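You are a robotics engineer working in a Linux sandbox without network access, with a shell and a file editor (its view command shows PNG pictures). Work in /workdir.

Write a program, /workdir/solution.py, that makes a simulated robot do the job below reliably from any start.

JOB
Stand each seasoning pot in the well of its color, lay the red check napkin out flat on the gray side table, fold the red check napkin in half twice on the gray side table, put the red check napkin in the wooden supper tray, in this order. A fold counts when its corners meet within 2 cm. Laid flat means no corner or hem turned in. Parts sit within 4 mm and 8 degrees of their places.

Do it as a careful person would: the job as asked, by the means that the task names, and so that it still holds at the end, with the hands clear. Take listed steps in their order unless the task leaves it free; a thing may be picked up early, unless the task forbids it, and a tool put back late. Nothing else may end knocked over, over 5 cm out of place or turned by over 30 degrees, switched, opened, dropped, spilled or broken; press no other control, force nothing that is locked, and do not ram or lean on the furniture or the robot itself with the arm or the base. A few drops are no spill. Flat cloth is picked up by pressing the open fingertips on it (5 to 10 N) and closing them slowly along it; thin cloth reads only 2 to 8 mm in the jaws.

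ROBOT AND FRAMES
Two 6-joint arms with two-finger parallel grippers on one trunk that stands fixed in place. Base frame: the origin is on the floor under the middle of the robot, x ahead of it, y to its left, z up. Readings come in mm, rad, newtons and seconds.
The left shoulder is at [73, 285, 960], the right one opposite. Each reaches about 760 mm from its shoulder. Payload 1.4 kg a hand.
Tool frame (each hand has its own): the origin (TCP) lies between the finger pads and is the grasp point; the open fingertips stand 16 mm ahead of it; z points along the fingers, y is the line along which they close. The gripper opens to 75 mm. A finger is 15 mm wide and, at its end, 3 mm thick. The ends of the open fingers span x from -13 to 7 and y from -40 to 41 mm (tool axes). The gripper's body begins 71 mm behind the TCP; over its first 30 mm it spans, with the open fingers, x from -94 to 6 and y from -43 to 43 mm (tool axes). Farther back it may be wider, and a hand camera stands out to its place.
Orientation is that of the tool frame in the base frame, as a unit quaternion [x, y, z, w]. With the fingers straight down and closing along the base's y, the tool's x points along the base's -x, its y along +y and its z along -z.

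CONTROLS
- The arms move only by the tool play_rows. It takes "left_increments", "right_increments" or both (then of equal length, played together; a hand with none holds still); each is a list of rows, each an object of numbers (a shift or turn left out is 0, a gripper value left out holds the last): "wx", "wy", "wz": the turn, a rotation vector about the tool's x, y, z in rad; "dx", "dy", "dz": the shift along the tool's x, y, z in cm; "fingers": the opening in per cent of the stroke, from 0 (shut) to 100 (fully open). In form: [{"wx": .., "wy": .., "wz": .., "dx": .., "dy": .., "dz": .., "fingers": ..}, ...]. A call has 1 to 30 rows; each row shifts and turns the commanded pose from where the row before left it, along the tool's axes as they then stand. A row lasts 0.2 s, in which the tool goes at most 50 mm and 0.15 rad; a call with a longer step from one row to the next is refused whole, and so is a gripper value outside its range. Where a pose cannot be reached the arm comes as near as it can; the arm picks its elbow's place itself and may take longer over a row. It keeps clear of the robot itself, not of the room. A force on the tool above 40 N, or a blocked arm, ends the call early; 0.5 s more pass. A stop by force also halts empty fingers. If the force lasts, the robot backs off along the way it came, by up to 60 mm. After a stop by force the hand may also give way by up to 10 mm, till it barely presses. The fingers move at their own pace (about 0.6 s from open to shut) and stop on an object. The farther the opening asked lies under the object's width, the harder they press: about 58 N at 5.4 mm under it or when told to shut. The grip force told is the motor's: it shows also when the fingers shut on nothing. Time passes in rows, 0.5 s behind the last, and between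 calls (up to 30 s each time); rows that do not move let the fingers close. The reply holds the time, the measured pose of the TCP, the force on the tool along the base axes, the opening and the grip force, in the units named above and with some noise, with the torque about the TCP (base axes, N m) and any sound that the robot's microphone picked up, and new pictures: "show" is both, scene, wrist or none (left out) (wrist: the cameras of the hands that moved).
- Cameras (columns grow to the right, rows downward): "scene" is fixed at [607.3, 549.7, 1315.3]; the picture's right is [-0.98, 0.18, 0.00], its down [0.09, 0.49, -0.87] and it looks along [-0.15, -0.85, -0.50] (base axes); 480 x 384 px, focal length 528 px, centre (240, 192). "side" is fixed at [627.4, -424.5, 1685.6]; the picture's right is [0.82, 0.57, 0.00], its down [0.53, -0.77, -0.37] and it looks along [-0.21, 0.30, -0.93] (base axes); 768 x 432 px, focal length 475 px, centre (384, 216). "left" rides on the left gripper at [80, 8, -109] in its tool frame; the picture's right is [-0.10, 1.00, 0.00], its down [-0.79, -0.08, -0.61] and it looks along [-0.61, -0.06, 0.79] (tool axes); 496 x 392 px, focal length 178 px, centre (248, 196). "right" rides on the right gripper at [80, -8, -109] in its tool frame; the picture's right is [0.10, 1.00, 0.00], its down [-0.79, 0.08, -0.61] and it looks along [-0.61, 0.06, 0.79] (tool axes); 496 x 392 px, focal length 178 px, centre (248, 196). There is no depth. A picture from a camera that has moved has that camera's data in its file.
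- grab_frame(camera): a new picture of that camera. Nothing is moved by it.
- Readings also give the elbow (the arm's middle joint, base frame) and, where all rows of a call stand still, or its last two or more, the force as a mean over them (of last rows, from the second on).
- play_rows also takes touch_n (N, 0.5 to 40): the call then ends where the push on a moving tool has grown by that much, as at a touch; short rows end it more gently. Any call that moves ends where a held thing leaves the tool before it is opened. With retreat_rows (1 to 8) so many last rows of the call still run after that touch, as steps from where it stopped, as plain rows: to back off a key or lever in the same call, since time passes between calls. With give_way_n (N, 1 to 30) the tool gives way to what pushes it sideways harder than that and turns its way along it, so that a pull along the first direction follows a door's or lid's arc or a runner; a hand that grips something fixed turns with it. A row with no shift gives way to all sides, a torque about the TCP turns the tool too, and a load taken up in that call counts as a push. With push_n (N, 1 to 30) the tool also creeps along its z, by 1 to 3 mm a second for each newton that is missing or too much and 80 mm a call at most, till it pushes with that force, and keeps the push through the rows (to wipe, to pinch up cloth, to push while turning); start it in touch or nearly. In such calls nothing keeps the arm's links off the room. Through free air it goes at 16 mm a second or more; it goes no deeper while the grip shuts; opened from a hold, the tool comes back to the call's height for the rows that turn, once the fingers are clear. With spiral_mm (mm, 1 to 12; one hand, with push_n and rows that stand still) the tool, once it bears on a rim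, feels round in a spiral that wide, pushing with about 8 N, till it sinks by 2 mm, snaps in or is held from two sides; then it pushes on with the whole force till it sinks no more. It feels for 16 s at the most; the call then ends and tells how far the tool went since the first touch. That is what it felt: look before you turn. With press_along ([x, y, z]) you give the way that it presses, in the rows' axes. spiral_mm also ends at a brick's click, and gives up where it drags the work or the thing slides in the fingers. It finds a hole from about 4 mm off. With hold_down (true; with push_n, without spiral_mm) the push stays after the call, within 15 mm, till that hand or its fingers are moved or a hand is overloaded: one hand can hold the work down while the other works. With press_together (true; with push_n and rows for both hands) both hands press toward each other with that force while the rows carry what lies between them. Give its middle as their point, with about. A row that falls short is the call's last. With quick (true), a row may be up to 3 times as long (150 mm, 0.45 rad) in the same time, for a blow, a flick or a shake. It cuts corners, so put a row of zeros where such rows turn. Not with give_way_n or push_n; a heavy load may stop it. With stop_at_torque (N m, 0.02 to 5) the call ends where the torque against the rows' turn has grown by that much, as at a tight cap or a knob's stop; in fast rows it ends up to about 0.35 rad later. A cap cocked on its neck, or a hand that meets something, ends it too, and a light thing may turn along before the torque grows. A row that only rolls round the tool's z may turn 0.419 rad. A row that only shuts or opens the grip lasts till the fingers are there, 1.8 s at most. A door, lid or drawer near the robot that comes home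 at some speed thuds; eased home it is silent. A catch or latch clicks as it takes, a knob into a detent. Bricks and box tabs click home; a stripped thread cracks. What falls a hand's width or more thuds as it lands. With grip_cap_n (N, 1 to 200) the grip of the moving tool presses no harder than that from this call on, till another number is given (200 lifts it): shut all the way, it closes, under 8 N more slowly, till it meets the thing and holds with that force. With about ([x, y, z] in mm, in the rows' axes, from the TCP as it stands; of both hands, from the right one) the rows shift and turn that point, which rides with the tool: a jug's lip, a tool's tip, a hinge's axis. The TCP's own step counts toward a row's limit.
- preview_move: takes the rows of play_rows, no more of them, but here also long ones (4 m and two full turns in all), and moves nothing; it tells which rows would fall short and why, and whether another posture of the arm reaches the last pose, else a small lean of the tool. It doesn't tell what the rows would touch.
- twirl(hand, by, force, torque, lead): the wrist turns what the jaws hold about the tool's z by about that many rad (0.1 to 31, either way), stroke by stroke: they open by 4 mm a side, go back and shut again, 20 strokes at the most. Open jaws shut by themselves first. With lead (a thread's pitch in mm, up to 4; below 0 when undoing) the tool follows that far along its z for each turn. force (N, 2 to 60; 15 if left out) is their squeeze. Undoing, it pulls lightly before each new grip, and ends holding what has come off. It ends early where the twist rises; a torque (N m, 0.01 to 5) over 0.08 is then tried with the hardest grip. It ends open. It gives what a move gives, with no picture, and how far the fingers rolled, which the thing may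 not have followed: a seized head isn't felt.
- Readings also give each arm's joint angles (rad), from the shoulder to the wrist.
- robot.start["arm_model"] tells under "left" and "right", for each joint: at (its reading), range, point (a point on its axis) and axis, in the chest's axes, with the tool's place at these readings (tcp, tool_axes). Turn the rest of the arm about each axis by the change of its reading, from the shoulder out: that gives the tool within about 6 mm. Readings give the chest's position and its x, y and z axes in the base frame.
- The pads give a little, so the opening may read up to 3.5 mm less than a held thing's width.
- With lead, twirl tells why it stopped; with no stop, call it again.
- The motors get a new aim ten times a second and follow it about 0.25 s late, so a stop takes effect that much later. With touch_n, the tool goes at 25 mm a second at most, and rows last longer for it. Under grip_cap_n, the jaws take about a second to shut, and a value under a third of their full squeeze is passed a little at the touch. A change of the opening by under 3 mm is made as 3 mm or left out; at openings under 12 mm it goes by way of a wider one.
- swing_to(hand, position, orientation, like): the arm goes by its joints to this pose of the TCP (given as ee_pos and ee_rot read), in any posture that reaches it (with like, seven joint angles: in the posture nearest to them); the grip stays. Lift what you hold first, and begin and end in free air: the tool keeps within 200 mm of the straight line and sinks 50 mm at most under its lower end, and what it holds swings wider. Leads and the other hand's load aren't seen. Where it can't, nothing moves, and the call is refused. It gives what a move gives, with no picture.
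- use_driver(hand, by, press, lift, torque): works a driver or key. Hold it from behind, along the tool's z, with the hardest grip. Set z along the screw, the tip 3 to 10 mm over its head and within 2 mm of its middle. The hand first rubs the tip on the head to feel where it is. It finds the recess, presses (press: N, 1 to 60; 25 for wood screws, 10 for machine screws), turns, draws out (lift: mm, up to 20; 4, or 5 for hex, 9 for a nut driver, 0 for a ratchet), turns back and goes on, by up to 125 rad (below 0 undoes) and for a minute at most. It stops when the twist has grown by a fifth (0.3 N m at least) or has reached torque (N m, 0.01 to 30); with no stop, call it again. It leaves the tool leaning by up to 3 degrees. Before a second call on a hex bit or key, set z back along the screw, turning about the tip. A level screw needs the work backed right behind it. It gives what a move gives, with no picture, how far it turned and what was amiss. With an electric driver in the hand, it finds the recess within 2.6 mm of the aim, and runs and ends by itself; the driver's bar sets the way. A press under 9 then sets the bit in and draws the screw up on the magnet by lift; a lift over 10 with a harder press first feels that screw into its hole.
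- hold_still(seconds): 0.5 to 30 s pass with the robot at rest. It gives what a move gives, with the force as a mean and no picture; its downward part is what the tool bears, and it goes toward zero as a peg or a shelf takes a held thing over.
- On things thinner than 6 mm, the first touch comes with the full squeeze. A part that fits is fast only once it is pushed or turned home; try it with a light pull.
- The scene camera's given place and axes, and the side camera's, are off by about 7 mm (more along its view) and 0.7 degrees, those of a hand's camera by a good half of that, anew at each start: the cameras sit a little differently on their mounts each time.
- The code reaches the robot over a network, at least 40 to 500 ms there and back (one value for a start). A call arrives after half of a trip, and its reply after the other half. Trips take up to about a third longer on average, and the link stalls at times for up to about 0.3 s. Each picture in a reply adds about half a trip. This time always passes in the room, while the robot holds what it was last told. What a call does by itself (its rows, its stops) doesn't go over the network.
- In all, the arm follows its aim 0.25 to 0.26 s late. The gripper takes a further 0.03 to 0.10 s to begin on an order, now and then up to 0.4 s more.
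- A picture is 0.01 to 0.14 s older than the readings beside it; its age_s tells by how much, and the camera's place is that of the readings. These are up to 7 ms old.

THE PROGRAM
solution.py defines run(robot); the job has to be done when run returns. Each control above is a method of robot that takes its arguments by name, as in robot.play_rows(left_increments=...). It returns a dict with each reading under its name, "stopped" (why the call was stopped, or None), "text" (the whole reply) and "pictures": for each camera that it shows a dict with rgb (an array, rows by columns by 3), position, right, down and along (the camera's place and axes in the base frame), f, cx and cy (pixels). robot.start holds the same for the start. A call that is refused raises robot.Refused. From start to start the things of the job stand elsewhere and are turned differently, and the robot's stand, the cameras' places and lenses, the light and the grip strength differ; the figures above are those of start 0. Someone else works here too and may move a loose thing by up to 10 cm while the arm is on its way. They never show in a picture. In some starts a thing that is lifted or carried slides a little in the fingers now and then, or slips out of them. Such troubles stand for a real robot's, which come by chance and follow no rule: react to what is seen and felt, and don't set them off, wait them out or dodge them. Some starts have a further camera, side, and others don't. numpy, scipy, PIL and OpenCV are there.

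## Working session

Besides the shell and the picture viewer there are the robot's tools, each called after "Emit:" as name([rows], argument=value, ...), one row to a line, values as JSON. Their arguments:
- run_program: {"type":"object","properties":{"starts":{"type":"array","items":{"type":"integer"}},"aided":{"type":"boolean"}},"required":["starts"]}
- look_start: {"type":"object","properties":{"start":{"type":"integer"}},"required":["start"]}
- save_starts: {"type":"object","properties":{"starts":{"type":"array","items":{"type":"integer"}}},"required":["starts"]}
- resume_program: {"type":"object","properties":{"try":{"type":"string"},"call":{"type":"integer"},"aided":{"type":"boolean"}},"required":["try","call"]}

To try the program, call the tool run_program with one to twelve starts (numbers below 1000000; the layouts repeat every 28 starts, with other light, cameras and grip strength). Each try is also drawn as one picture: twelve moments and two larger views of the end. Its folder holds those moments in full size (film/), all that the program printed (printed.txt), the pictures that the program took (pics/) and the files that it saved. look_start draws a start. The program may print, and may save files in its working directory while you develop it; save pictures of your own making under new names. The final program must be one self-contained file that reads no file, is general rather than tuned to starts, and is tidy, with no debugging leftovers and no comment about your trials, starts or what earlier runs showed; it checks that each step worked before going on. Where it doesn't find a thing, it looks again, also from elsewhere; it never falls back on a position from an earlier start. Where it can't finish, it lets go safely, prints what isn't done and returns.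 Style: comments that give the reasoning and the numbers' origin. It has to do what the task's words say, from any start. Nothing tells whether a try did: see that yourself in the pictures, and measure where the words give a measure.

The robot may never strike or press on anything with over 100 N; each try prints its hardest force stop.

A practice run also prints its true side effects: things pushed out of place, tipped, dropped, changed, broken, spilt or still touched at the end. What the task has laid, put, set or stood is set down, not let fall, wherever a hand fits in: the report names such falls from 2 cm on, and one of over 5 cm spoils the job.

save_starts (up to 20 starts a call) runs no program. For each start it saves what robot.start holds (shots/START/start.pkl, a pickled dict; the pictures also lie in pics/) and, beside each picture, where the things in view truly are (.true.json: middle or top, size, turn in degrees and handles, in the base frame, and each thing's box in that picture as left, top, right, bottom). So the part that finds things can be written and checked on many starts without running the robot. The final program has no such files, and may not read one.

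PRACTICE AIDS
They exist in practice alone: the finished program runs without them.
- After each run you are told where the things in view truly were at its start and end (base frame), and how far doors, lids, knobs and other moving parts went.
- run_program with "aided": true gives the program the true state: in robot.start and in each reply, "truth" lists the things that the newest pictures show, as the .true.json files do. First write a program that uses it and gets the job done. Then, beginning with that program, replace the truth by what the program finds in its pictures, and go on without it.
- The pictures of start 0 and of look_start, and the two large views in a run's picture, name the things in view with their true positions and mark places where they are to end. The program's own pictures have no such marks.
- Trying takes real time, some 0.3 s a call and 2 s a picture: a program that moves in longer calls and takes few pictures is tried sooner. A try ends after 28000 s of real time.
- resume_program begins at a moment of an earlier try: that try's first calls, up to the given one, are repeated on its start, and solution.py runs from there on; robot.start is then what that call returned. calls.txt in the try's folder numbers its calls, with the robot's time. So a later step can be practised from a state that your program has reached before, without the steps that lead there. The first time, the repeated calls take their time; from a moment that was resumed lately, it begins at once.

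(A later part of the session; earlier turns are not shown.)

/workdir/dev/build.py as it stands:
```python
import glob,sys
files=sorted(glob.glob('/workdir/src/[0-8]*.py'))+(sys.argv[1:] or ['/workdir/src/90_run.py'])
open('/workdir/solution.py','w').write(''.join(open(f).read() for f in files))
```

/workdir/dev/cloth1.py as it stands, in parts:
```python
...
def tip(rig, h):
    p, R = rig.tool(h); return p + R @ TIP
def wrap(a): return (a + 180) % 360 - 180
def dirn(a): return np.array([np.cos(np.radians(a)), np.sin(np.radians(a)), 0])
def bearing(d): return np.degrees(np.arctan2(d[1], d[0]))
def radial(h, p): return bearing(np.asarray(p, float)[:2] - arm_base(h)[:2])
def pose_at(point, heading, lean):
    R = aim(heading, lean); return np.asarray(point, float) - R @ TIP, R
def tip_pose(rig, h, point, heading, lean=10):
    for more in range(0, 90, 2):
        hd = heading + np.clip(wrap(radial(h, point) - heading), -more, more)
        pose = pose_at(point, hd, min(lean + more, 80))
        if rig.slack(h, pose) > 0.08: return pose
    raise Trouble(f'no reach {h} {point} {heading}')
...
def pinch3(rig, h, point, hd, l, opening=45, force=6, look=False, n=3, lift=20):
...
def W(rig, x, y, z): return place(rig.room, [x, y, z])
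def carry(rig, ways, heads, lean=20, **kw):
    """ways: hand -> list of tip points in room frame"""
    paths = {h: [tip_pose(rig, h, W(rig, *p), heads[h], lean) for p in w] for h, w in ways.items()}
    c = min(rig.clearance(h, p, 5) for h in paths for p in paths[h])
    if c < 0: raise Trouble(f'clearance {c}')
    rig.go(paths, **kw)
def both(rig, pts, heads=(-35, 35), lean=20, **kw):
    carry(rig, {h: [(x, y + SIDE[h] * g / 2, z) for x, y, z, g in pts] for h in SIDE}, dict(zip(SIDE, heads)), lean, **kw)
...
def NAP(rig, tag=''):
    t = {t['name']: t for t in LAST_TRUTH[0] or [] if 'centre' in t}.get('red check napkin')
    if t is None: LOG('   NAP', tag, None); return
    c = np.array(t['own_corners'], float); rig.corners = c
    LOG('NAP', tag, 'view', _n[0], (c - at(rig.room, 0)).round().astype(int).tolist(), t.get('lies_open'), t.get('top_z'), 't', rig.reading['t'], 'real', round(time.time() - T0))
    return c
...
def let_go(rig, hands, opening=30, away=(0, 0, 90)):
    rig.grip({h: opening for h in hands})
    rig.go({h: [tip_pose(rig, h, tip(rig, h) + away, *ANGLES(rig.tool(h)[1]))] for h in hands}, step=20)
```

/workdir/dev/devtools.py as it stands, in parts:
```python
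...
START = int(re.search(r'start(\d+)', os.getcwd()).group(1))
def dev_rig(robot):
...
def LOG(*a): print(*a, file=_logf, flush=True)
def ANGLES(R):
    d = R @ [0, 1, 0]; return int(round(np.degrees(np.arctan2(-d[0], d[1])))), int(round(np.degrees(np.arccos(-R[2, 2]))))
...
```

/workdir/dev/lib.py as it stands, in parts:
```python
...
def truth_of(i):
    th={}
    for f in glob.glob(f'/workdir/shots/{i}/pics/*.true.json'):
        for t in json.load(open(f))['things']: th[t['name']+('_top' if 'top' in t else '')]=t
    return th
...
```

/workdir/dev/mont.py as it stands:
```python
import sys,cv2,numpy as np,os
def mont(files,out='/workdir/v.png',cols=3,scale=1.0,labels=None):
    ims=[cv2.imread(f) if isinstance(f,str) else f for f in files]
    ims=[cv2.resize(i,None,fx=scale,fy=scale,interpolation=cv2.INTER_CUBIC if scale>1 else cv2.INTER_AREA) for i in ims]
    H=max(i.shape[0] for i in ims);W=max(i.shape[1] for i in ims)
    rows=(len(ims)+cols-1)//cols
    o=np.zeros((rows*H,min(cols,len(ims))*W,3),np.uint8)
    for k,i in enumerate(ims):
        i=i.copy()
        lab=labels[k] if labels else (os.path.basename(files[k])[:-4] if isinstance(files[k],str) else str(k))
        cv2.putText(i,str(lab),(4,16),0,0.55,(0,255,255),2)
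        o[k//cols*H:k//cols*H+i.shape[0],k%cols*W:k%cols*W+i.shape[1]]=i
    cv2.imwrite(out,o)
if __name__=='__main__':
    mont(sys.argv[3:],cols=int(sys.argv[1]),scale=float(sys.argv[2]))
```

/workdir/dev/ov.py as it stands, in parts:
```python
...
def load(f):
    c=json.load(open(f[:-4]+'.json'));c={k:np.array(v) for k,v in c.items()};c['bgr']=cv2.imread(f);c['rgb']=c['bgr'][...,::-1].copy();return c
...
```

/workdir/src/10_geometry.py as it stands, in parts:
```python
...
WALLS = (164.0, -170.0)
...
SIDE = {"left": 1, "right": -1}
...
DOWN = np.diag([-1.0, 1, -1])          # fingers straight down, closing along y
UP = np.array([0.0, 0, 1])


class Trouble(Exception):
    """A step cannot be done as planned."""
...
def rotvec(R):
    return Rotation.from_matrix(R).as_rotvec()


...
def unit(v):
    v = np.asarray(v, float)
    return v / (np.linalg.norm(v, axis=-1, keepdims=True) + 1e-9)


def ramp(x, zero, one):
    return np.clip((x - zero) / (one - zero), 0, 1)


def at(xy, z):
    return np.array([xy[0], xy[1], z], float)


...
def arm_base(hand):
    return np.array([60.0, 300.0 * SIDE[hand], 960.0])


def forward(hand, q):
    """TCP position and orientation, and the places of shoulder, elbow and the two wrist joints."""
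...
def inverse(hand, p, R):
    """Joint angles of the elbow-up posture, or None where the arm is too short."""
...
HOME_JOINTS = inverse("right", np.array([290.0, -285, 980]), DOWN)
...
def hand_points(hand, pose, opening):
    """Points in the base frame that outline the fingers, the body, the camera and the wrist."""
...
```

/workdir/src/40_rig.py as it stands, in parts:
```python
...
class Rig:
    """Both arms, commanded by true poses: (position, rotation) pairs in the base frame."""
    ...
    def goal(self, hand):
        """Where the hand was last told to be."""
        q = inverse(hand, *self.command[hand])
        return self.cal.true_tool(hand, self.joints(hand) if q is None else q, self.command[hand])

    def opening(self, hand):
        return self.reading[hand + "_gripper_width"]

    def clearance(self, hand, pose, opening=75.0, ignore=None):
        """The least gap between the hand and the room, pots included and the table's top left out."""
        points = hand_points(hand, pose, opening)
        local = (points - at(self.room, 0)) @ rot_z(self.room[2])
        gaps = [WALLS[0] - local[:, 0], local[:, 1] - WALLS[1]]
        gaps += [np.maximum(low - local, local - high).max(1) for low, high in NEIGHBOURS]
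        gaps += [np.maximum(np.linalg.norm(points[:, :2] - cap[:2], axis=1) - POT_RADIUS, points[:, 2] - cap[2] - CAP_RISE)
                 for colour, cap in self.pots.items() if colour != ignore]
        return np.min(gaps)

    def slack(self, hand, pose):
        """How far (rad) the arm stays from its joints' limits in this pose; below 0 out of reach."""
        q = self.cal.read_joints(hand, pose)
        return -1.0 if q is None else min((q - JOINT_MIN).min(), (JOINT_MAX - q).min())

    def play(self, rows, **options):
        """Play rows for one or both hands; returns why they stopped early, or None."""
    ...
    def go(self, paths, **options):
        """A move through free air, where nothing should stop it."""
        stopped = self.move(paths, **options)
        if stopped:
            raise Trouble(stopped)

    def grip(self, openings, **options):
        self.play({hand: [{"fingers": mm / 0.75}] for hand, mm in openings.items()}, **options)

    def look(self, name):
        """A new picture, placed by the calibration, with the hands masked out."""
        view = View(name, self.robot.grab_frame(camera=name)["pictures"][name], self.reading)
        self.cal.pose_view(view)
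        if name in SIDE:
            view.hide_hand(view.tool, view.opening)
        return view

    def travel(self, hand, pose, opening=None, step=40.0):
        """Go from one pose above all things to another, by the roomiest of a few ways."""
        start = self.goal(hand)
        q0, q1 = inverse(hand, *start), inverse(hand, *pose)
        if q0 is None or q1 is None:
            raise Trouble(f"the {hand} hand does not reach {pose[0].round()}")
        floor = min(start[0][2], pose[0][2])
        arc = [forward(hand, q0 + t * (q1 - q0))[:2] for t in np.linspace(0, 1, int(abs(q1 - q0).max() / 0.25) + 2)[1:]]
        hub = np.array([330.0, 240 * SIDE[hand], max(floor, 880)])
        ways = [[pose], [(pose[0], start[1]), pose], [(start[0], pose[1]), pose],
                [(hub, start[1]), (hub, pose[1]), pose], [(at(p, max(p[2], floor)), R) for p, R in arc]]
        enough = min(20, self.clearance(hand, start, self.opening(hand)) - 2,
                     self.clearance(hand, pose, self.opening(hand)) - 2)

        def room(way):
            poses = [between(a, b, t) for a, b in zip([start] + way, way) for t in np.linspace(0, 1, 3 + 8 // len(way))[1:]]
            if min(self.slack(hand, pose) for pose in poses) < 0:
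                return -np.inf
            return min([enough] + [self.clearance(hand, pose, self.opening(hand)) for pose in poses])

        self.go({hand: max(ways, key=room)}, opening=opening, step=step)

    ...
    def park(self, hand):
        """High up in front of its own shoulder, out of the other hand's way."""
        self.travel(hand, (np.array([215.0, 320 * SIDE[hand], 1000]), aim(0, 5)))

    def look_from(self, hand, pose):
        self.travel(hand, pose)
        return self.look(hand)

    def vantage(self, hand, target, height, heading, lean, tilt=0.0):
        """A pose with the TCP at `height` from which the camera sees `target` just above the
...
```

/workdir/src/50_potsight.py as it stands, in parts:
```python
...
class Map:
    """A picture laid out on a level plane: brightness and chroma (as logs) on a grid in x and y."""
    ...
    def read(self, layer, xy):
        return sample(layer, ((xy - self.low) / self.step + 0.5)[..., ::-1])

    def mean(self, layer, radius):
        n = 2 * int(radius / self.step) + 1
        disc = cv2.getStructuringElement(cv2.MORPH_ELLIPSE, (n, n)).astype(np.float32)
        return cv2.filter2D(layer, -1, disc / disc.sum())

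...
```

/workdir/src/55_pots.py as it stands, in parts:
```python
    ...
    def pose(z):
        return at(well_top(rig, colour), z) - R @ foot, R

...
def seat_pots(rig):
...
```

```bash
cd /workdir; cat > dev/t23.py <<'E'
from lib import *
import collections,re
D=pickle.load(open('/workdir/runs/021_start2/prev.pkl','rb'))
print(collections.Counter(re.sub(r'[\d.]+','N',t)[:150] for _,t in D).most_common(5))
y=np.array(['other arm' in t for _,t in D]);print(y.mean())
def balls(h,pose,k):
    q=inverse(h,*pose);p,R,J=forward(h,q)
    t=np.linspace(0,1,6)[:,None]
    wrist=J[3];out=unit(at(wrist-arm_base(h),0))
    parts=[(J[1]+t*(J[2]-J[1]),k[0]),(J[2]+t[::2]*(J[3]-J[2]),k[1]),(J[3]+t*(p+R@[-44,0,-80]-J[3]),k[2]),(np.array([wrist+k[7]*out]),k[3]),
      (p+np.array([[-44,y,-75] for y in (-k[8],0,k[8])])@R.T,k[4]),(p+np.array([[80,8*SIDE[h],-115],[40,0,-120]])@R.T,k[5]),(p+(np.array([0,0,5])+t*[-35,0,-55])@R.T,k[6])]
    return np.vstack([np.c_[a,np.full(len(a),r)] for a,r in parts])
def gapf(P,k):
    a,b=[balls(h,P[h],k) for h in SIDE]
    return (np.linalg.norm(a[:,None,:3]-b[None,:,:3],axis=2)-a[:,3:]-b[:,3]).min()
k=np.array([40,45,45,40,50,30,20,60,20.])
def loss(k):
    g=np.array([gapf(P,k) for P,_ in D]);return np.logaddexp(0,np.where(y,g,-g)/6).mean(),g
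from scipy.optimize import minimize
r=minimize(lambda k:loss(k)[0],k,method='Powell',options=dict(maxfev=350,xtol=1,ftol=1e-2));l,g=loss(r.x);print(r.x,l)
print('blocked',np.sort(g[y])[-15:]);print('free',np.sort(g[~y])[:15])
def pts(h,pose):
    q=inverse(h,*pose);J=forward(h,q)[2];t=np.linspace(0,1,6)[:,None]
    return np.vstack([hand_points(h,pose,75),J[1]+t*(J[2]-J[1]),J[3]])
g=np.array([np.linalg.norm(pts('left',P['left'])[:,None]-pts('right',P['right']),axis=2).min() for P,_ in D])
print('blocked',np.sort(g[y])[-15:]);print('free',np.sort(g[~y])[:15])
E
cd dev; time python3 t23.py
```

```text
[('every row is in reach', 364), ('left hand would fall short: row N (row N: the arm would meet the other arm; short by N mm and N rad; another posture of the arm reaches the last pose)', 96), ("right hand would fall short: row N, N (row N: the arm would meet the robot's body; short by N mm and N rad; no clear posture reaches the last pose fro", 8), ("right hand would fall short: row N (row N: the arm would meet the robot's body; short by N mm and N rad; another posture of the arm reaches the last p", 6), ("left hand would fall short: row N, N (row N: the arm would meet the robot's body; short by N mm and N rad; another posture of the arm reaches the last", 5)]
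0.2
[ -80.51   37.93   21.61   29.31  -53.54 -205.72  -35.59   66.85   20.  ] 0.16572695002995771
blocked [ 0.99  1.23  1.55  3.72  3.83  4.17  4.39  7.22  9.23  9.81 11.2  12.81 15.16 24.27 26.16]
free [-43.54 -33.52 -20.37 -17.65 -14.89 -13.55 -12.94 -11.61 -11.11  -9.96  -7.77  -7.69  -7.52  -6.73  -4.61]
blocked [16.1  16.54 17.24 17.42 17.54 18.13 18.21 20.4  20.69 21.97 22.   22.19 27.87 31.79 41.18]
free [1.06 1.39 1.87 1.91 1.97 1.97 2.07 2.15 2.31 2.4  2.59 2.78 2.85 2.91 2.91]
real	0m45.809s
user	0m45.676s
sys	0m0.044s
```

```bash
cd /workdir; cat > dev/t23.py <<'E'
from lib import *
import collections,re
D=pickle.load(open('/workdir/runs/021_start2/prev.pkl','rb'))
for t,n in collections.Counter(re.sub(r'[\d.]+','N',t)[:110] for _,t in D).most_common(12): print(n,t)
def pts(h,pose):
    q=inverse(h,*pose);J=forward(h,q)[2];t=np.linspace(0,1,6)[:,None]
    return np.vstack([hand_points(h,pose,75),J[1]+t*(J[2]-J[1]),J[3]])
R=[]
for P,t in D:
    d=np.linalg.norm(pts('left',P['left'])[:,None]-pts('right',P['right']),axis=2);i=np.unravel_index(d.argmin(),d.shape)
    R.append((d.min(),i,'free' if t.startswith('every') else 'arm' if 'other arm' in t else 'body'))
for k in ('free','arm','body'):
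    g=np.array([r[0] for r in R if r[2]==k]);print(k,np.histogram(g,[0,5,10,15,20,30,40,60,500])[0])
print([(round(r[0]),int(r[1][0]),int(r[1][1])) for r in R if r[2]=='free' and r[0]<6])
print([(round(r[0]),int(r[1][0]),int(r[1][1])) for r in R if r[2]=='arm' and r[0]>17], len(pts('left',P['left'])))
for P,t in [d for d in D if 'body' in d[1]][:10]:
    h='left' if t.startswith('left') else 'right'; print(h,P[h][0].round(),inverse(h,*P[h]),t[t.find('short by'):][:40])
E
cd dev; python3 t23.py
```

```text
364 every row is in reach
96 left hand would fall short: row N (row N: the arm would meet the other arm; short by N mm and N rad; another p
8 right hand would fall short: row N, N (row N: the arm would meet the robot's body; short by N mm and N rad; no
6 right hand would fall short: row N (row N: the arm would meet the robot's body; short by N mm and N rad; anoth
5 left hand would fall short: row N, N (row N: the arm would meet the robot's body; short by N mm and N rad; ano
4 right hand would fall short: row N (row N: the arm would meet the other arm; short by N mm and N rad; another 
3 left hand would fall short: row N (row N: the arm would meet the robot's body; short by N mm and N rad; anothe
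3 right hand would fall short: row N, N (row N: the arm would meet the robot's body; short by N mm and N rad; an
3 right hand would fall short: row N (row N: the arm would meet the robot's body; short by N mm and N rad; no cl
3 left hand would fall short: row N (row N: the arm would meet the robot's body; short by N mm and N rad; no cle
3 right hand would fall short: row N (row N: joint N at its end (N is at the shoulder); short by N mm and N rad;
2 left hand would fall short: row N, N (row N: the arm would meet the robot's body; short by N mm and N rad; no 
free [ 28  42  31  18  34  27  53 131]
arm [21 43 16 12  6  1  1  0]
body [ 1  4  0  3  3  2  5 18]
[(2, 57, 11), (2, 58, 18), (5, 69, 14), (3, 12, 16), (3, 62, 31), (4, 40, 2), (5, 59, 59), (5, 61, 11), (3, 58, 55), (1, 52, 42), (2, 63, 34), (6, 79, 75), (3, 9, 4), (4, 65, 18), (2, 61, 11), (3, 64, 11), (3, 78, 81), (4, 51, 6), (5, 30, 27), (5, 63, 81), (4, 43, 46), (3, 91, 92), (5, 45, 4), (6, 22, 34), (3, 23, 23), (5, 61, 15), (2, 23, 19), (5, 3, 3), (2, 38, 9), (5, 54, 24), (2, 27, 58), (3, 42, 13), (5, 79, 78), (1, 36, 0), (6, 47, 20), (6, 57, 16), (2, 43, 10)]
[(28, 73, 32), (18, 65, 84), (18, 36, 11), (21, 74, 83), (18, 10, 75), (17, 55, 13), (22, 49, 15), (20, 63, 22), (41, 81, 77), (22, 93, 92), (17, 58, 32), (22, 91, 76), (32, 72, 77)] 102
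left [331. 136. 800.] [ 0.81  0.24  2.53 -0.11  2.28  0.9 ] short by 139.0 mm and 0.0 rad; another p
right [263. -79. 764.] [ 0.55  0.37  2.69 -0.49  0.87 -0.79] short by 8.0 mm and 0.07 rad; another po
right [267. -42. 762.] [0.88 0.52 2.1  0.4  1.75 0.95] short by 36.0 mm and 0.0 rad; no clear p
right [260. -69. 771.] [ 1.02  0.28  2.71 -0.5   2.    0.5 ] short by 105.0 mm and 0.401 rad; no clea
right [326. -27. 771.] [ 0.84  0.43  2.41 -0.41  1.7   0.15] short by 151.0 mm and 0.017 rad; another
right [ 304. -256.  762.] [ 0.36  0.18  2.78 -0.27  2.01  0.71] short by 3.0 mm and 0.017 rad; no clear 
left [246.  62. 841.] [ 0.96 -0.08  2.61 -0.05  1.71  0.18] short by 31.0 mm and 0.349 rad; another 
right [ 269. -135.  754.] [0.67 0.32 2.51 0.   1.63 0.18] short by 85.0 mm and 0.0 rad; no clear p
right [235. -79. 901.] [ 1.04 -0.31  2.5   0.32  1.92  0.45] short by 56.0 mm and 0.262 rad; another 
right [ 291. -138.  800.] [ 0.81  0.06  2.85 -0.5   2.02  0.45] short by 54.0 mm and 0.332 rad; no clear
```

```bash
cd /workdir; cat >> src/10_geometry.py <<'E'


def arm_balls(hand, pose):
    """Balls (rows of x, y, z, radius) that enclose the fingers, the hand's body, its camera, the wrist
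    and the forearm, with the margin that the robot itself keeps between its arms."""
    q = inverse(hand, *pose)
    elbow, wrist, palm = forward(hand, HOME_JOINTS if q is None else q)[2][1:]
    parts = np.array([[-3, 0, 0, 24], [-22, 0, -32, 44], [-66, 24, -78, 46], [-66, -24, -78, 46], [-20, 24, -85, 46],
                      [-20, -24, -85, 46], [-44, 0, -150, 58], [82, 8 * SIDE[hand], -115, 46]], float)
    parts[:, :3] = pose[0] + parts[:, :3] @ pose[1].T
    links = [palm + 62 * unit(at(palm - arm_base(hand), 0))] + [wrist + t * (elbow - wrist) for t in (0, 0.25, 0.5, 0.75, 1)]
    return np.vstack([parts, np.c_[links, np.full(6, 46)]])


def gap_between(a, b):
    """The least gap between two sets of balls; leading axes are broadcast."""
    a, b = a[..., :, None, :], b[..., None, :, :]
    return (np.linalg.norm(a[..., :3] - b[..., :3], axis=-1) - a[..., 3] - b[..., 3]).min((-1, -2))
E
cat > dev/t23.py <<'E'
from lib import *
D=pickle.load(open('/workdir/runs/021_start2/prev.pkl','rb'))
R=[(gap_between(*[arm_balls(h,P[h]) for h in SIDE]),'free' if t.startswith('every') else 'arm' if 'other arm' in t else 'body') for P,t in D]
B=[-200,-80,-60,-40,-30,-20,-10,0,10,20,500];print(B)
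for k in ('free','arm','body'): print(k,np.histogram([r[0] for r in R if r[1]==k],B)[0])
T={}
for i in range(28):
    t=truth_of(i); T.setdefault(tuple(t['wooden supper tray']['centre'][:2]),[]).append(i)
print(T)
E
cd dev; python3 t23.py
```

```text
[-200, -80, -60, -40, -30, -20, -10, 0, 10, 20, 500]
free [  3  18  32  20  14  25  30  17  25 180]
arm [17 56 19  3  4  0  1  0  0  0]
body [ 0  3  2  0  1  1  2  3  0 24]
{(580.0, -380.0): [0, 4, 8, 16], (530.0, -330.0): [1, 3, 17, 23], (530.0, -380.0): [2, 5, 11, 12, 13, 20, 22, 27], (480.0, -330.0): [6], (530.0, -430.0): [7, 10, 14, 15, 19, 21], (530.0, -480.0): [9, 18, 26], (580.0, -330.0): [24], (580.0, -480.0): [25]}
```

```bash
cd /workdir; cat > dev/t23.py <<'E'
from lib import *
import re
D=pickle.load(open('/workdir/runs/021_start2/prev.pkl','rb'))
rows=[]
for P,t in D:
    for h in SIDE:
        m=re.search(h+r' hand would fall short: row ([\d, ]+)\((.*?);',t)
        for k,pose in ((1,(P[h][0]+[-40,SIDE[h]*130,60],P[h][1])),(2,P[h])):
            if m and 'body' not in m.group(2): continue
            bad=bool(m) and str(k) in m.group(1)
            if inverse(h,*pose) is None: continue
            B=arm_balls(h,pose);i=(B[:,0]-B[:,3]).argmin() if 0 else (B[:9,0]-B[:9,3]).argmin()
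            rows.append((B[i,0]-B[i,3],bad,i,B[i,1],B[i,2],k,h))
rows.sort()
for r in rows[:70]: print(round(r[0]),'BAD' if r[1] else '.',r[2],round(r[3]),round(r[4]),r[5],r[6][0],end=' | ')
print();print([(round(r[0]),r[2],round(r[3]),round(r[4]),r[5],r[6][0]) for r in rows[70:] if r[1]])
E
cd dev; python3 t23.py
```

```text
20 BAD 7 -266 907 1 r | 32 BAD 7 -279 996 1 r | 48 BAD 7 -258 857 1 r | 49 . 7 187 943 1 l | 51 . 7 236 1001 1 l | 52 BAD 7 -230 931 1 r | 59 . 7 235 1025 1 l | 60 . 7 -205 959 1 r | 60 BAD 7 -136 847 2 r | 61 . 7 162 977 1 l | 61 BAD 7 -325 871 1 r | 62 . 7 -337 1007 1 r | 64 BAD 7 289 940 1 l | 68 BAD 7 -273 870 1 r | 68 BAD 7 -301 876 1 r | 69 . 7 141 945 1 l | 71 . 7 119 898 1 l | 71 . 7 212 1058 1 l | 71 BAD 7 275 910 1 l | 72 BAD 7 -149 936 2 r | 75 . 7 171 950 1 l | 75 . 7 -171 916 1 r | 79 . 7 114 916 1 l | 80 . 7 168 1001 1 l | 80 . 7 -166 940 1 r | 85 . 7 -361 991 1 r | 86 . 7 -325 898 1 r | 87 . 7 224 957 1 l | 87 BAD 7 346 946 1 l | 88 BAD 7 -128 797 2 r | 88 . 7 147 880 1 l | 88 BAD 7 -217 842 1 r | 89 . 7 57 883 2 l | 90 BAD 7 167 859 1 l | 91 . 7 106 941 2 l | 92 BAD 7 -100 871 2 r | 92 . 7 -367 1062 1 r | 93 . 7 -361 969 1 r | 95 BAD 7 -334 868 1 r | 95 . 7 -307 1038 1 r | 95 . 7 -323 912 1 r | 95 . 7 62 1003 1 l | 97 . 7 -124 939 1 r | 97 . 7 59 953 1 l | 99 . 7 105 965 2 l | 100 . 7 142 938 1 l | 100 . 7 -75 899 2 r | 100 . 7 186 1014 1 l | 101 . 7 32 917 2 l | 101 BAD 7 200 831 1 l | 101 . 7 -315 1004 1 r | 101 . 7 6 944 1 l | 101 BAD 7 -195 811 2 r | 102 BAD 7 -207 947 2 r | 103 . 7 -269 935 1 r | 104 . 7 -197 1026 1 r | 104 BAD 7 159 880 2 l | 104 BAD 7 -319 853 1 r | 105 . 7 188 995 1 l | 106 . 7 68 972 1 l | 107 . 7 70 900 1 l | 108 . 7 236 876 1 l | 108 BAD 7 -143 810 2 r | 108 BAD 7 -171 816 2 r | 109 . 7 227 940 1 l | 109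 . 7 11 885 2 l | 110 . 7 77 975 1 l | 111 BAD 7 -11 838 2 l | 111 . 7 -198 914 1 r | 111 . 7 82 998 2 l | 
[(111, np.int64(7), 145, 850, 2, 'l'), (115, np.int64(7), -41, 856, 2, 'r'), (119, np.int64(7), -16, 856, 2, 'l'), (125, np.int64(7), -231, 931, 2, 'r'), (126, np.int64(7), -195, 838, 2, 'r'), (127, np.int64(7), 216, 886, 2, 'l'), (128, np.int64(7), 17, 820, 2, 'l'), (128, np.int64(7), -87, 782, 2, 'r'), (130, np.int64(7), 37, 799, 2, 'l'), (133, np.int64(5), 193, 916, 1, 'l'), (134, np.int64(7), 199, 841, 1, 'l'), (135, np.int64(7), -204, 808, 2, 'r'), (135, np.int64(7), -193, 852, 2, 'r'), (141, np.int64(7), 70, 771, 2, 'l'), (144, np.int64(7), -189, 793, 2, 'r'), (147, np.int64(7), -60, 840, 2, 'l'), (148, np.int64(7), 106, 816, 2, 'l'), (152, np.int64(4), -260, 894, 1, 'r'), (155, np.int64(7), 95, 814, 2, 'l'), (156, np.int64(4), -78, 927, 2, 'r'), (163, np.int64(7), -285, 826, 2, 'r'), (169, np.int64(7), -164, 817, 2, 'r'), (173, np.int64(5), 63, 856, 2, 'l'), (174, np.int64(7), 69, 781, 2, 'l'), (175, np.int64(7), -115, 805, 2, 'r'), (192, np.int64(4), -130, 834, 2, 'r')]
```

```bash
cd /workdir; cat > dev/e8.py <<'E'
def run(robot):
    rig = Rig(robot); rng = np.random.default_rng(START); data = []
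    def rows(h, poses):
        out = []; p0, R0 = rig.command[h]
        for p1, R1 in poses:
            out.append(dict(zip(("dx", "dy", "dz", "wx", "wy", "wz"), np.r_[R0.T @ (p1 - p0) / 10, rotvec(R0.T @ R1)].tolist()))); p0, R0 = p1, R1
        return out
    rig.room = np.array([2000, -2000, 0.]); rig.pots = {}
    rig.play({'left': [{'dy': 4.5}] * 9, 'right': [{}] * 9}); h = 'right'
    while len(data) < 260:
        c = np.array([450, rng.uniform(-330, 0), rng.choice([745, 745, 780, 820, 880, 950, 1020])]); hd, l = rng.uniform(-60, 80), rng.uniform(0, 48)
        P = [pose_at(c - [dx, 0, 0], hd, l) for dx in range(0, 251, 10)]
        P = P[:np.argmax([rig.slack(h, p) < .05 for p in P] + [True])]
        if len(P) < 10: continue
        r = robot.preview_move(right_increments=rows(h, P))
        data.append((P, r['text']))
    pickle.dump(data, open('prev.pkl', 'wb'))
E
python3 dev/build.py dev/devtools.py dev/cloth1.py dev/e8.py
```

```text
(no output)
```

Emit:
run_program(starts=[2], aided=true)

```text
start 2: the program ran to its end; ended at 70 s after 261 calls; force stops 0; side effects: none; picture: runs/022_start2/film.png
truly, at the start (base frame, mm): white seasoning pot middle [329.0, -428.0, 768.0], turned -112.0 degrees; black seasoning pot middle [310.0, -197.0, 768.0], turned -134.0 degrees; red seasoning pot middle [338.0, -493.0, 768.0], turned 104.0 degrees; green seasoning pot middle [311.0, -328.0, 768.0], turned 124.0 degrees; red check napkin middle [563.0, -46.0, 759.0], its own corners [[503.0, -40.0, 743.0], [545.0, -116.0, 741.0], [611.0, -105.0, 741.0], [561.0, 63.0, 741.0]], 21% lying open; gray side table top [485.0, 65.0, 740.0], turned -90.0 degrees; wooden supper tray top [557.0, -380.0, 745.0], turned -90.0 degrees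; wooden supper tray middle [530.0, -380.0, 752.0], turned -90.0 degrees; piston ring middle [420.0, 170.0, 744.0], turned -90.0 degrees; roll of ground lamb middle [510.0, 167.0, 777.0], turned -90.0 degrees; small ceramic coaster middle [510.0, 167.0, 743.0], turned 0.0 degrees; piston middle [425.0, 255.0, 757.0], turned -90.0 degrees; hand wheel middle [347.0, 285.0, 747.0], turned -90.0 degrees; stuffer barrel middle [510.0, 249.0, 782.0], turned -90.0 degrees
truly, at the end (base frame, mm): white seasoning pot middle [329.0, -428.0, 768.0], turned -112.0 degrees; black seasoning pot middle [310.0, -197.0, 768.0], turned -134.0 degrees; red seasoning pot middle [338.0, -493.0, 768.0], turned 104.0 degrees; green seasoning pot middle [311.0, -328.0, 768.0], turned 124.0 degrees; red check napkin middle [563.0, -46.0, 759.0], its own corners [[503.0, -40.0, 743.0], [545.0, -116.0, 741.0], [611.0, -105.0, 741.0], [561.0, 63.0, 741.0]], 21% lying open; gray side table top [485.0, 65.0, 740.0], turned -90.0 degrees; wooden supper tray top [557.0, -380.0, 745.0], turned -90.0 degrees; stuffing nozzle middle [350.0, 382.0, 750.0], turned 0.0 degrees; spindle holder middle [355.0, 490.0, 755.0], turned -90.0 degrees; hand wheel middle [347.0, 285.0, 747.0], turned -90.0 degrees; stuffer base middle [473.0, 385.0, 820.0], turned -90.0 degrees; piston middle [425.0, 255.0, 757.0], turned -90.0 degrees; wooden supper tray middle [530.0, -380.0, 752.0], turned -90.0 degrees; stuffer barrel middle [510.0, 249.0, 782.0], turned -90.0 degrees; crossbar middle [443.0, 560.0, 746.0], turned -90.0 degrees; piston ring middle [420.0, 170.0, 744.0], turned -90.0 degrees
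```

```bash
cd /workdir; cat > dev/t23.py <<'E'
from lib import *
import re
D=pickle.load(open('/workdir/runs/022_start2/prev.pkl','rb'))
S=[];lab=[]
for P,t in D:
    m=re.search(r'fall short: row (\d+)[\d, ]*\(row \d+: (.*?);',t)
    if m and ('body' not in m.group(2) or m.group(1)=='1'): continue
    k=int(m.group(1))-1 if m else len(P)
    S.append(P[k-1]);lab.append(0)
    if m: S.append(P[k]);lab.append(1)
lab=np.array(lab);print(len(lab),lab.sum())
o=[]
for p,l in zip(S,lab):
    if l:
        H=hand_points('right',p,75)[:-4];i=H[:,0].argmin();R=p[1];d=R@[0,1,0]
        o.append((int(p[0][2]),int(p[0][0]),int(p[0][1]),int(np.degrees(np.arctan2(-d[0],d[1]))),int(np.degrees(np.arccos(-R[2,2]))),H[i].astype(int).tolist()))
for r in sorted(o)[::5]: print(r)
from scipy.optimize import differential_evolution as de
B=np.array([arm_balls('right',p)[:9] for p in S])
def g(k):
    d=np.stack([B[...,0]-k[0],B[...,2]-k[1]],-1)
    return (np.where((d>0).all(-1),np.linalg.norm(d,axis=-1),d.max(-1))-B[...,3]).min(1)
r=de(lambda k:np.logaddexp(0,np.where(lab,g(k),-g(k))/4).mean(),[(50,260),(700,1000)],seed=0);print(r.x,r.fun)
G=g(r.x);print(np.percentile(G[lab==1],[0,10,50,90,97,100]),np.percentile(G[lab==0],[0,3,10,50]))
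E
cd dev; python3 t23.py
```

```text
417 157
(760, 228, -177, 77, 43, [154, -208, 797])
(760, 285, -295, -44, 41, [146, -203, 816])
(761, 212, -288, 56, 4, [134, -377, 862])
(761, 229, -193, 75, 32, [155, -213, 806])
(761, 242, -78, -51, 8, [138, -2, 853])
(761, 252, -25, 30, 9, [137, -74, 853])
(761, 263, -107, -15, 9, [134, -106, 853])
(761, 271, -65, 26, 13, [146, -107, 843])
(761, 272, -108, 9, 11, [143, -113, 847])
(761, 282, -93, 3, 13, [150, -84, 843])
(761, 296, -232, -34, 35, [149, -170, 834])
(761, 305, -147, -21, 36, [146, -120, 830])
(761, 314, -290, 3, 40, [150, -282, 818])
(762, 249, -43, -55, 21, [143, 54, 823])
(762, 259, -120, -50, 24, [142, -30, 818])
(762, 270, -56, -45, 19, [149, 19, 828])
(762, 289, -262, -23, 22, [146, -234, 822])
(762, 299, -124, 12, 22, [156, -138, 821])
(795, 303, -283, -23, 44, [138, -246, 843])
(796, 202, -211, 30, 10, [85, -260, 885])
(796, 246, -278, 55, 39, [142, -402, 857])
(796, 304, -109, 19, 40, [146, -148, 855])
(796, 314, -175, -1, 39, [153, -203, 859])
(797, 209, -4, 23, 20, [74, -45, 861])
(797, 229, -208, -52, 22, [116, -116, 856])
(835, 294, -291, -31, 42, [137, -233, 889])
(835, 313, -317, 3, 43, [148, -311, 887])
(836, 201, -178, 61, 10, [126, -282, 924])
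(836, 208, -187, 64, 29, [130, -314, 879])
(837, 201, -55, 36, 16, [83, -122, 912])
(897, 200, -258, 35, 17, [80, -323, 970])
(965, 263, -287, 9, 42, [99, -296, 1020])
[137.85 848.15] 1.0238118813088426
[-29.34 -12.81  -5.37  22.55  76.54 115.39] [-22.86 -17.51  -1.68   9.13]
```

```bash
cd /workdir; cat >> dev/t23.py <<'E'
print('---')
for p,l in zip(S,lab):
    H=hand_points('right',p,75)[:-4]
    if l and H[:,0].min()>158: print(p[0].round(),inverse('right',*p),H[:,0].min().round())
E
cd dev; python3 t23.py | sed -n '/---/,$p' | head -30
```

```text
---
[ 307. -182.  762.] [ 0.5   0.23  2.67 -0.25  1.74  0.31] 158.0
[ 307. -113.  797.] [0.74 0.21 2.43 0.08 1.91 0.65] 158.0
```

```bash
cd /workdir; python3 - <<'E'
s=open('src/10_geometry.py').read()
s=s.replace("""UP = np.array([0.0, 0, 1])
""","""UP = np.array([0.0, 0, 1])
OTHER = {"left": "right", "right": "left"}
TRUNK_X, TRUNK_Z = 150.0, 1030.0       # a hand behind and below these meets the robot's trunk
""")
open('src/10_geometry.py','w').write(s)
s=open('src/40_rig.py').read()
s=s.replace('''    def clearance(self, hand, pose, opening=75.0, ignore=None):
        """The least gap between the hand and the room, pots included and the table's top left out."""
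''','''    def clearance(self, hand, pose, opening=75.0, ignore=None):
        """The least gap between the hand and the trunk or the room, pots included and the table's top left out."""
''')
s=s.replace("gaps = [WALLS[0] - local[:, 0], local[:, 1] - WALLS[1]]","gaps = [WALLS[0] - local[:, 0], local[:, 1] - WALLS[1], np.maximum(points[:, 0] - TRUNK_X, points[:, 2] - TRUNK_Z)]")
s=s.replace("""        enough = min(20, self.clearance(hand, start, self.opening(hand)) - 2,
                     self.clearance(hand, pose, self.opening(hand)) - 2)

""","""        other = arm_balls(OTHER[hand], self.goal(OTHER[hand]))

        def gap(pose):
            return min(self.clearance(hand, pose, self.opening(hand)), gap_between(arm_balls(hand, pose), other) + 10)

        enough = min(20, gap(start) - 2, gap(pose) - 2)

""")
s=s.replace("[self.clearance(hand, pose, self.opening(hand)) for pose in poses])","[gap(pose) for pose in poses])")
open('src/40_rig.py','w').write(s)
E
cat >> dev/cloth1.py <<'E'
def options(rig, h, point, axis, tol=90, lean=15, opening=45):
    out = []
    for hd in range(-120, 121, 15):
        d = abs(wrap(2 * (hd - axis))) / 2
        if d > tol: continue
        for l in range(0, 49, 6):
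            p, R = pose_at(at(point, 743), hd, l)
            if min(rig.slack(h, (p, R)), rig.slack(h, (p + UP * 50, R))) > 0.08 and rig.clearance(h, (p, R), opening) > 8:
                out.append((d + 0.5 * abs(l - lean) + 0.15 * abs(wrap(hd - radial(h, point))), hd, l, arm_balls(h, (p, R))))
    return out
def plan_pair(rig, a, b, tol=90):
    """a, b: (point, axis). Returns cost, {hand: (point, hd, l)}"""
    best = None
    for l, r in ((a, b), (b, a)):
        L, R = options(rig, 'left', *l, tol), options(rig, 'right', *r, tol)
        if not L or not R: continue
        g = gap_between(np.array([o[3] for o in L])[:, None], np.array([o[3] for o in R])[None])
        c = np.array([o[0] for o in L])[:, None] + [o[0] for o in R] + np.maximum(20 - g, 0) + 1e4 * (g < -5) + 0.5 * abs(wrap(bearing(l[0] - r[0]) - 90))
        i, j = np.unravel_index(c.argmin(), c.shape)
        if c[i, j] < 1e4 and (best is None or c[i, j] < best[0]): best = c[i, j], {'left': (l[0], *L[i][1:3]), 'right': (r[0], *R[j][1:3])}
    return best
def survey(rig, tag=''):
    rig.park('left'); rig.grip({'right': 75})
    views = [rig.look_from('right', rig.vantage('right', W(rig, x, y, 740), z, hd, 0)) for x, y, z, hd in ((-120, 330, 990, 15), (30, 330, 960, 20))]
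    NAP(rig, tag); rig.park('right')
    lo, hi = W(rig, -260, 116, 0), W(rig, 160, 508, 0)
    maps = [Map(v, lo, hi, 745, 2.) for v in views]
    ms = []
    for m in maps:
        u, v = m.features[..., 1], m.features[..., 2]
        k = ((u > .22) & (v < .25) & (m.seen > 0)).astype(np.uint8)
        ms.append(cv2.morphologyEx(k, cv2.MORPH_CLOSE, cv2.getStructuringElement(cv2.MORPH_ELLIPSE, (13, 13))))
    seen = [cv2.erode(m.seen, np.ones((5, 5))) > 0 for m in maps]
    k = (np.any(ms, 0) & np.all([(a > 0) | ~s for a, s in zip(ms, seen)], 0)).astype(np.uint8)
    k = cv2.morphologyEx(k, cv2.MORPH_OPEN, np.ones((3, 3)))
    _, lab, st, _ = cv2.connectedComponentsWithStats(k)
    return maps[0].xy[lab == 1 + st[1:, 4].argmax()]
def spot(P, c, inset=22):
    c = P[np.linalg.norm(P - c[:2], axis=1).argmin()]
    a = bearing((P - c)[np.linalg.norm(P - c, axis=1) < 40].mean(0))
    return at(c, 743) + dirn(a) * inset, a
def extreme(P, d): return P[(P @ dirn(d)[:2]).argmax()]
def lift_both(rig, x, y, z, heads=(-25, 25)):
    a = {h: tip(rig, h) for h in SIDE}; g = max(np.linalg.norm(a['left'] - a['right']), 160)
    A = {h: ANGLES(rig.goal(h)[1]) for h in SIDE}; m0 = (a['left'] + a['right']) / 2; b0 = bearing(a['left'] - a['right']); g0 = gap(rig)
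    paths = {h: [] for h in SIDE}
    for t in np.linspace(0, 1, 9)[1:]:
        s = ramp(t, .25, 1)
        m = at(m0 + s * (W(rig, x, y, z) - m0), m0[2] + t * (z - m0[2]))
        for h, hd in zip(SIDE, heads):
            paths[h].append(tip_pose(rig, h, m + SIDE[h] * dirn(b0 + s * wrap(90 - b0)) * (g0 + s * (g - g0)) / 2, A[h][0] + s * (hd - A[h][0]), A[h][1] + s * (25 - A[h][1])))
    LOG('   lift gaps', [round(gap_between(arm_balls('left', l), arm_balls('right', r))) for l, r in zip(*paths.values())], min(rig.clearance(h, p, 5) for h in SIDE for p in paths[h]).round())
    rig.go(paths, step=25); return g
def stretch(rig, x, y, z, g, heads=(-25, 25), gmax=330):
    log = []
    while g < gmax:
        g += 12; both(rig, [(x, y, z, g)], heads, 25, step=12)
        log.append((round(g), round(g - gap(rig)), round(rig.reading['right_ft_force'][1] - rig.reading['left_ft_force'][1])))
        if g - gap(rig) > 7: break
    LOG('   stretch', log[-5:], rig.opening('left'), rig.opening('right'))
    return gap(rig)
def spread(rig, a, b, tag):
    plan = plan_pair(rig, a, b)
    if plan is None: LOG('no plan', a, b); return False
    for h in SIDE: pinch3(rig, h, *plan[1][h], opening=40, lift=8)
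    y = 325; heads = (-25, 25)
    g = lift_both(rig, 60, y, 1040); g = stretch(rig, 60, y, 1040, g) - 4; rig.look('scene'); NAP(rig, 'taut')
    xe = max(-235, 300 - rig.room[0])
    both(rig, [(90, y, 1020, g), (40, y, 990, g), (-10, y, 955, g), (-90, y, 885, g), (xe + 50, y, 790, g), (xe, y, 756, g)], heads, 10, step=15)
    let_go(rig, SIDE); return {h: tip(rig, h) for h in SIDE}
E
cat > dev/e9.py <<'E'
def run(robot):
    rig = dev_rig(robot)
    if robot.start['t'] == 0:
        seat_pots(rig); rig.park('right'); rig.grip({'right': 75}, grip_cap_n=200)
        pickle.dump((rig.cal.state, rig.cal.cov, rig.fixed), open(f'/workdir/cache/{START}.pkl', 'wb'))
    LOG('CLOTH')
    P = survey(rig, 'heap')
    p, a = spot(P, extreme(P, -90))
    o = min(options(rig, 'right', p, a), key=lambda o: o[0]); pinch3(rig, 'right', p, *o[1:3], opening=40)
    s = tip(rig, 'right') - at(rig.room, 0); x0 = max(-200, 320 - rig.room[0])
    carry(rig, {'right': [(s[0], s[1], 880), (-100, 380, 1060), (x0, 460, 1100)]}, {'right': 20}, 25, step=25); rig.look('scene'); NAP(rig, 'hang')
    carry(rig, {'right': [(x0 + t * (50 - x0), 460 - t * 290, 1100 - t * 340) for t in np.linspace(0, 1, 6)[1:]]}, {'right': 0}, 15, step=15)
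    let_go(rig, ['right']); held = tip(rig, 'right')
    P = survey(rig, 'one'); a, b = spot(P, extreme(P, 130)), spot(P, held)
    for k in range(3):
        ends = spread(rig, a, b, k)
        if not ends: break
        P = survey(rig, f'two{k}')
        newer = 'left' if k == 0 or np.linalg.norm(a[0] - plan_pair(rig, a, b)[1]['left'][0]) < 1 else 'right'
        a, b = spot(P, extreme(P, 0)), spot(P, ends[newer] + [-15, 15 * SIDE[newer], 0])
E
python3 dev/build.py dev/devtools.py dev/cloth1.py dev/e9.py
```

```text
(no output)
```

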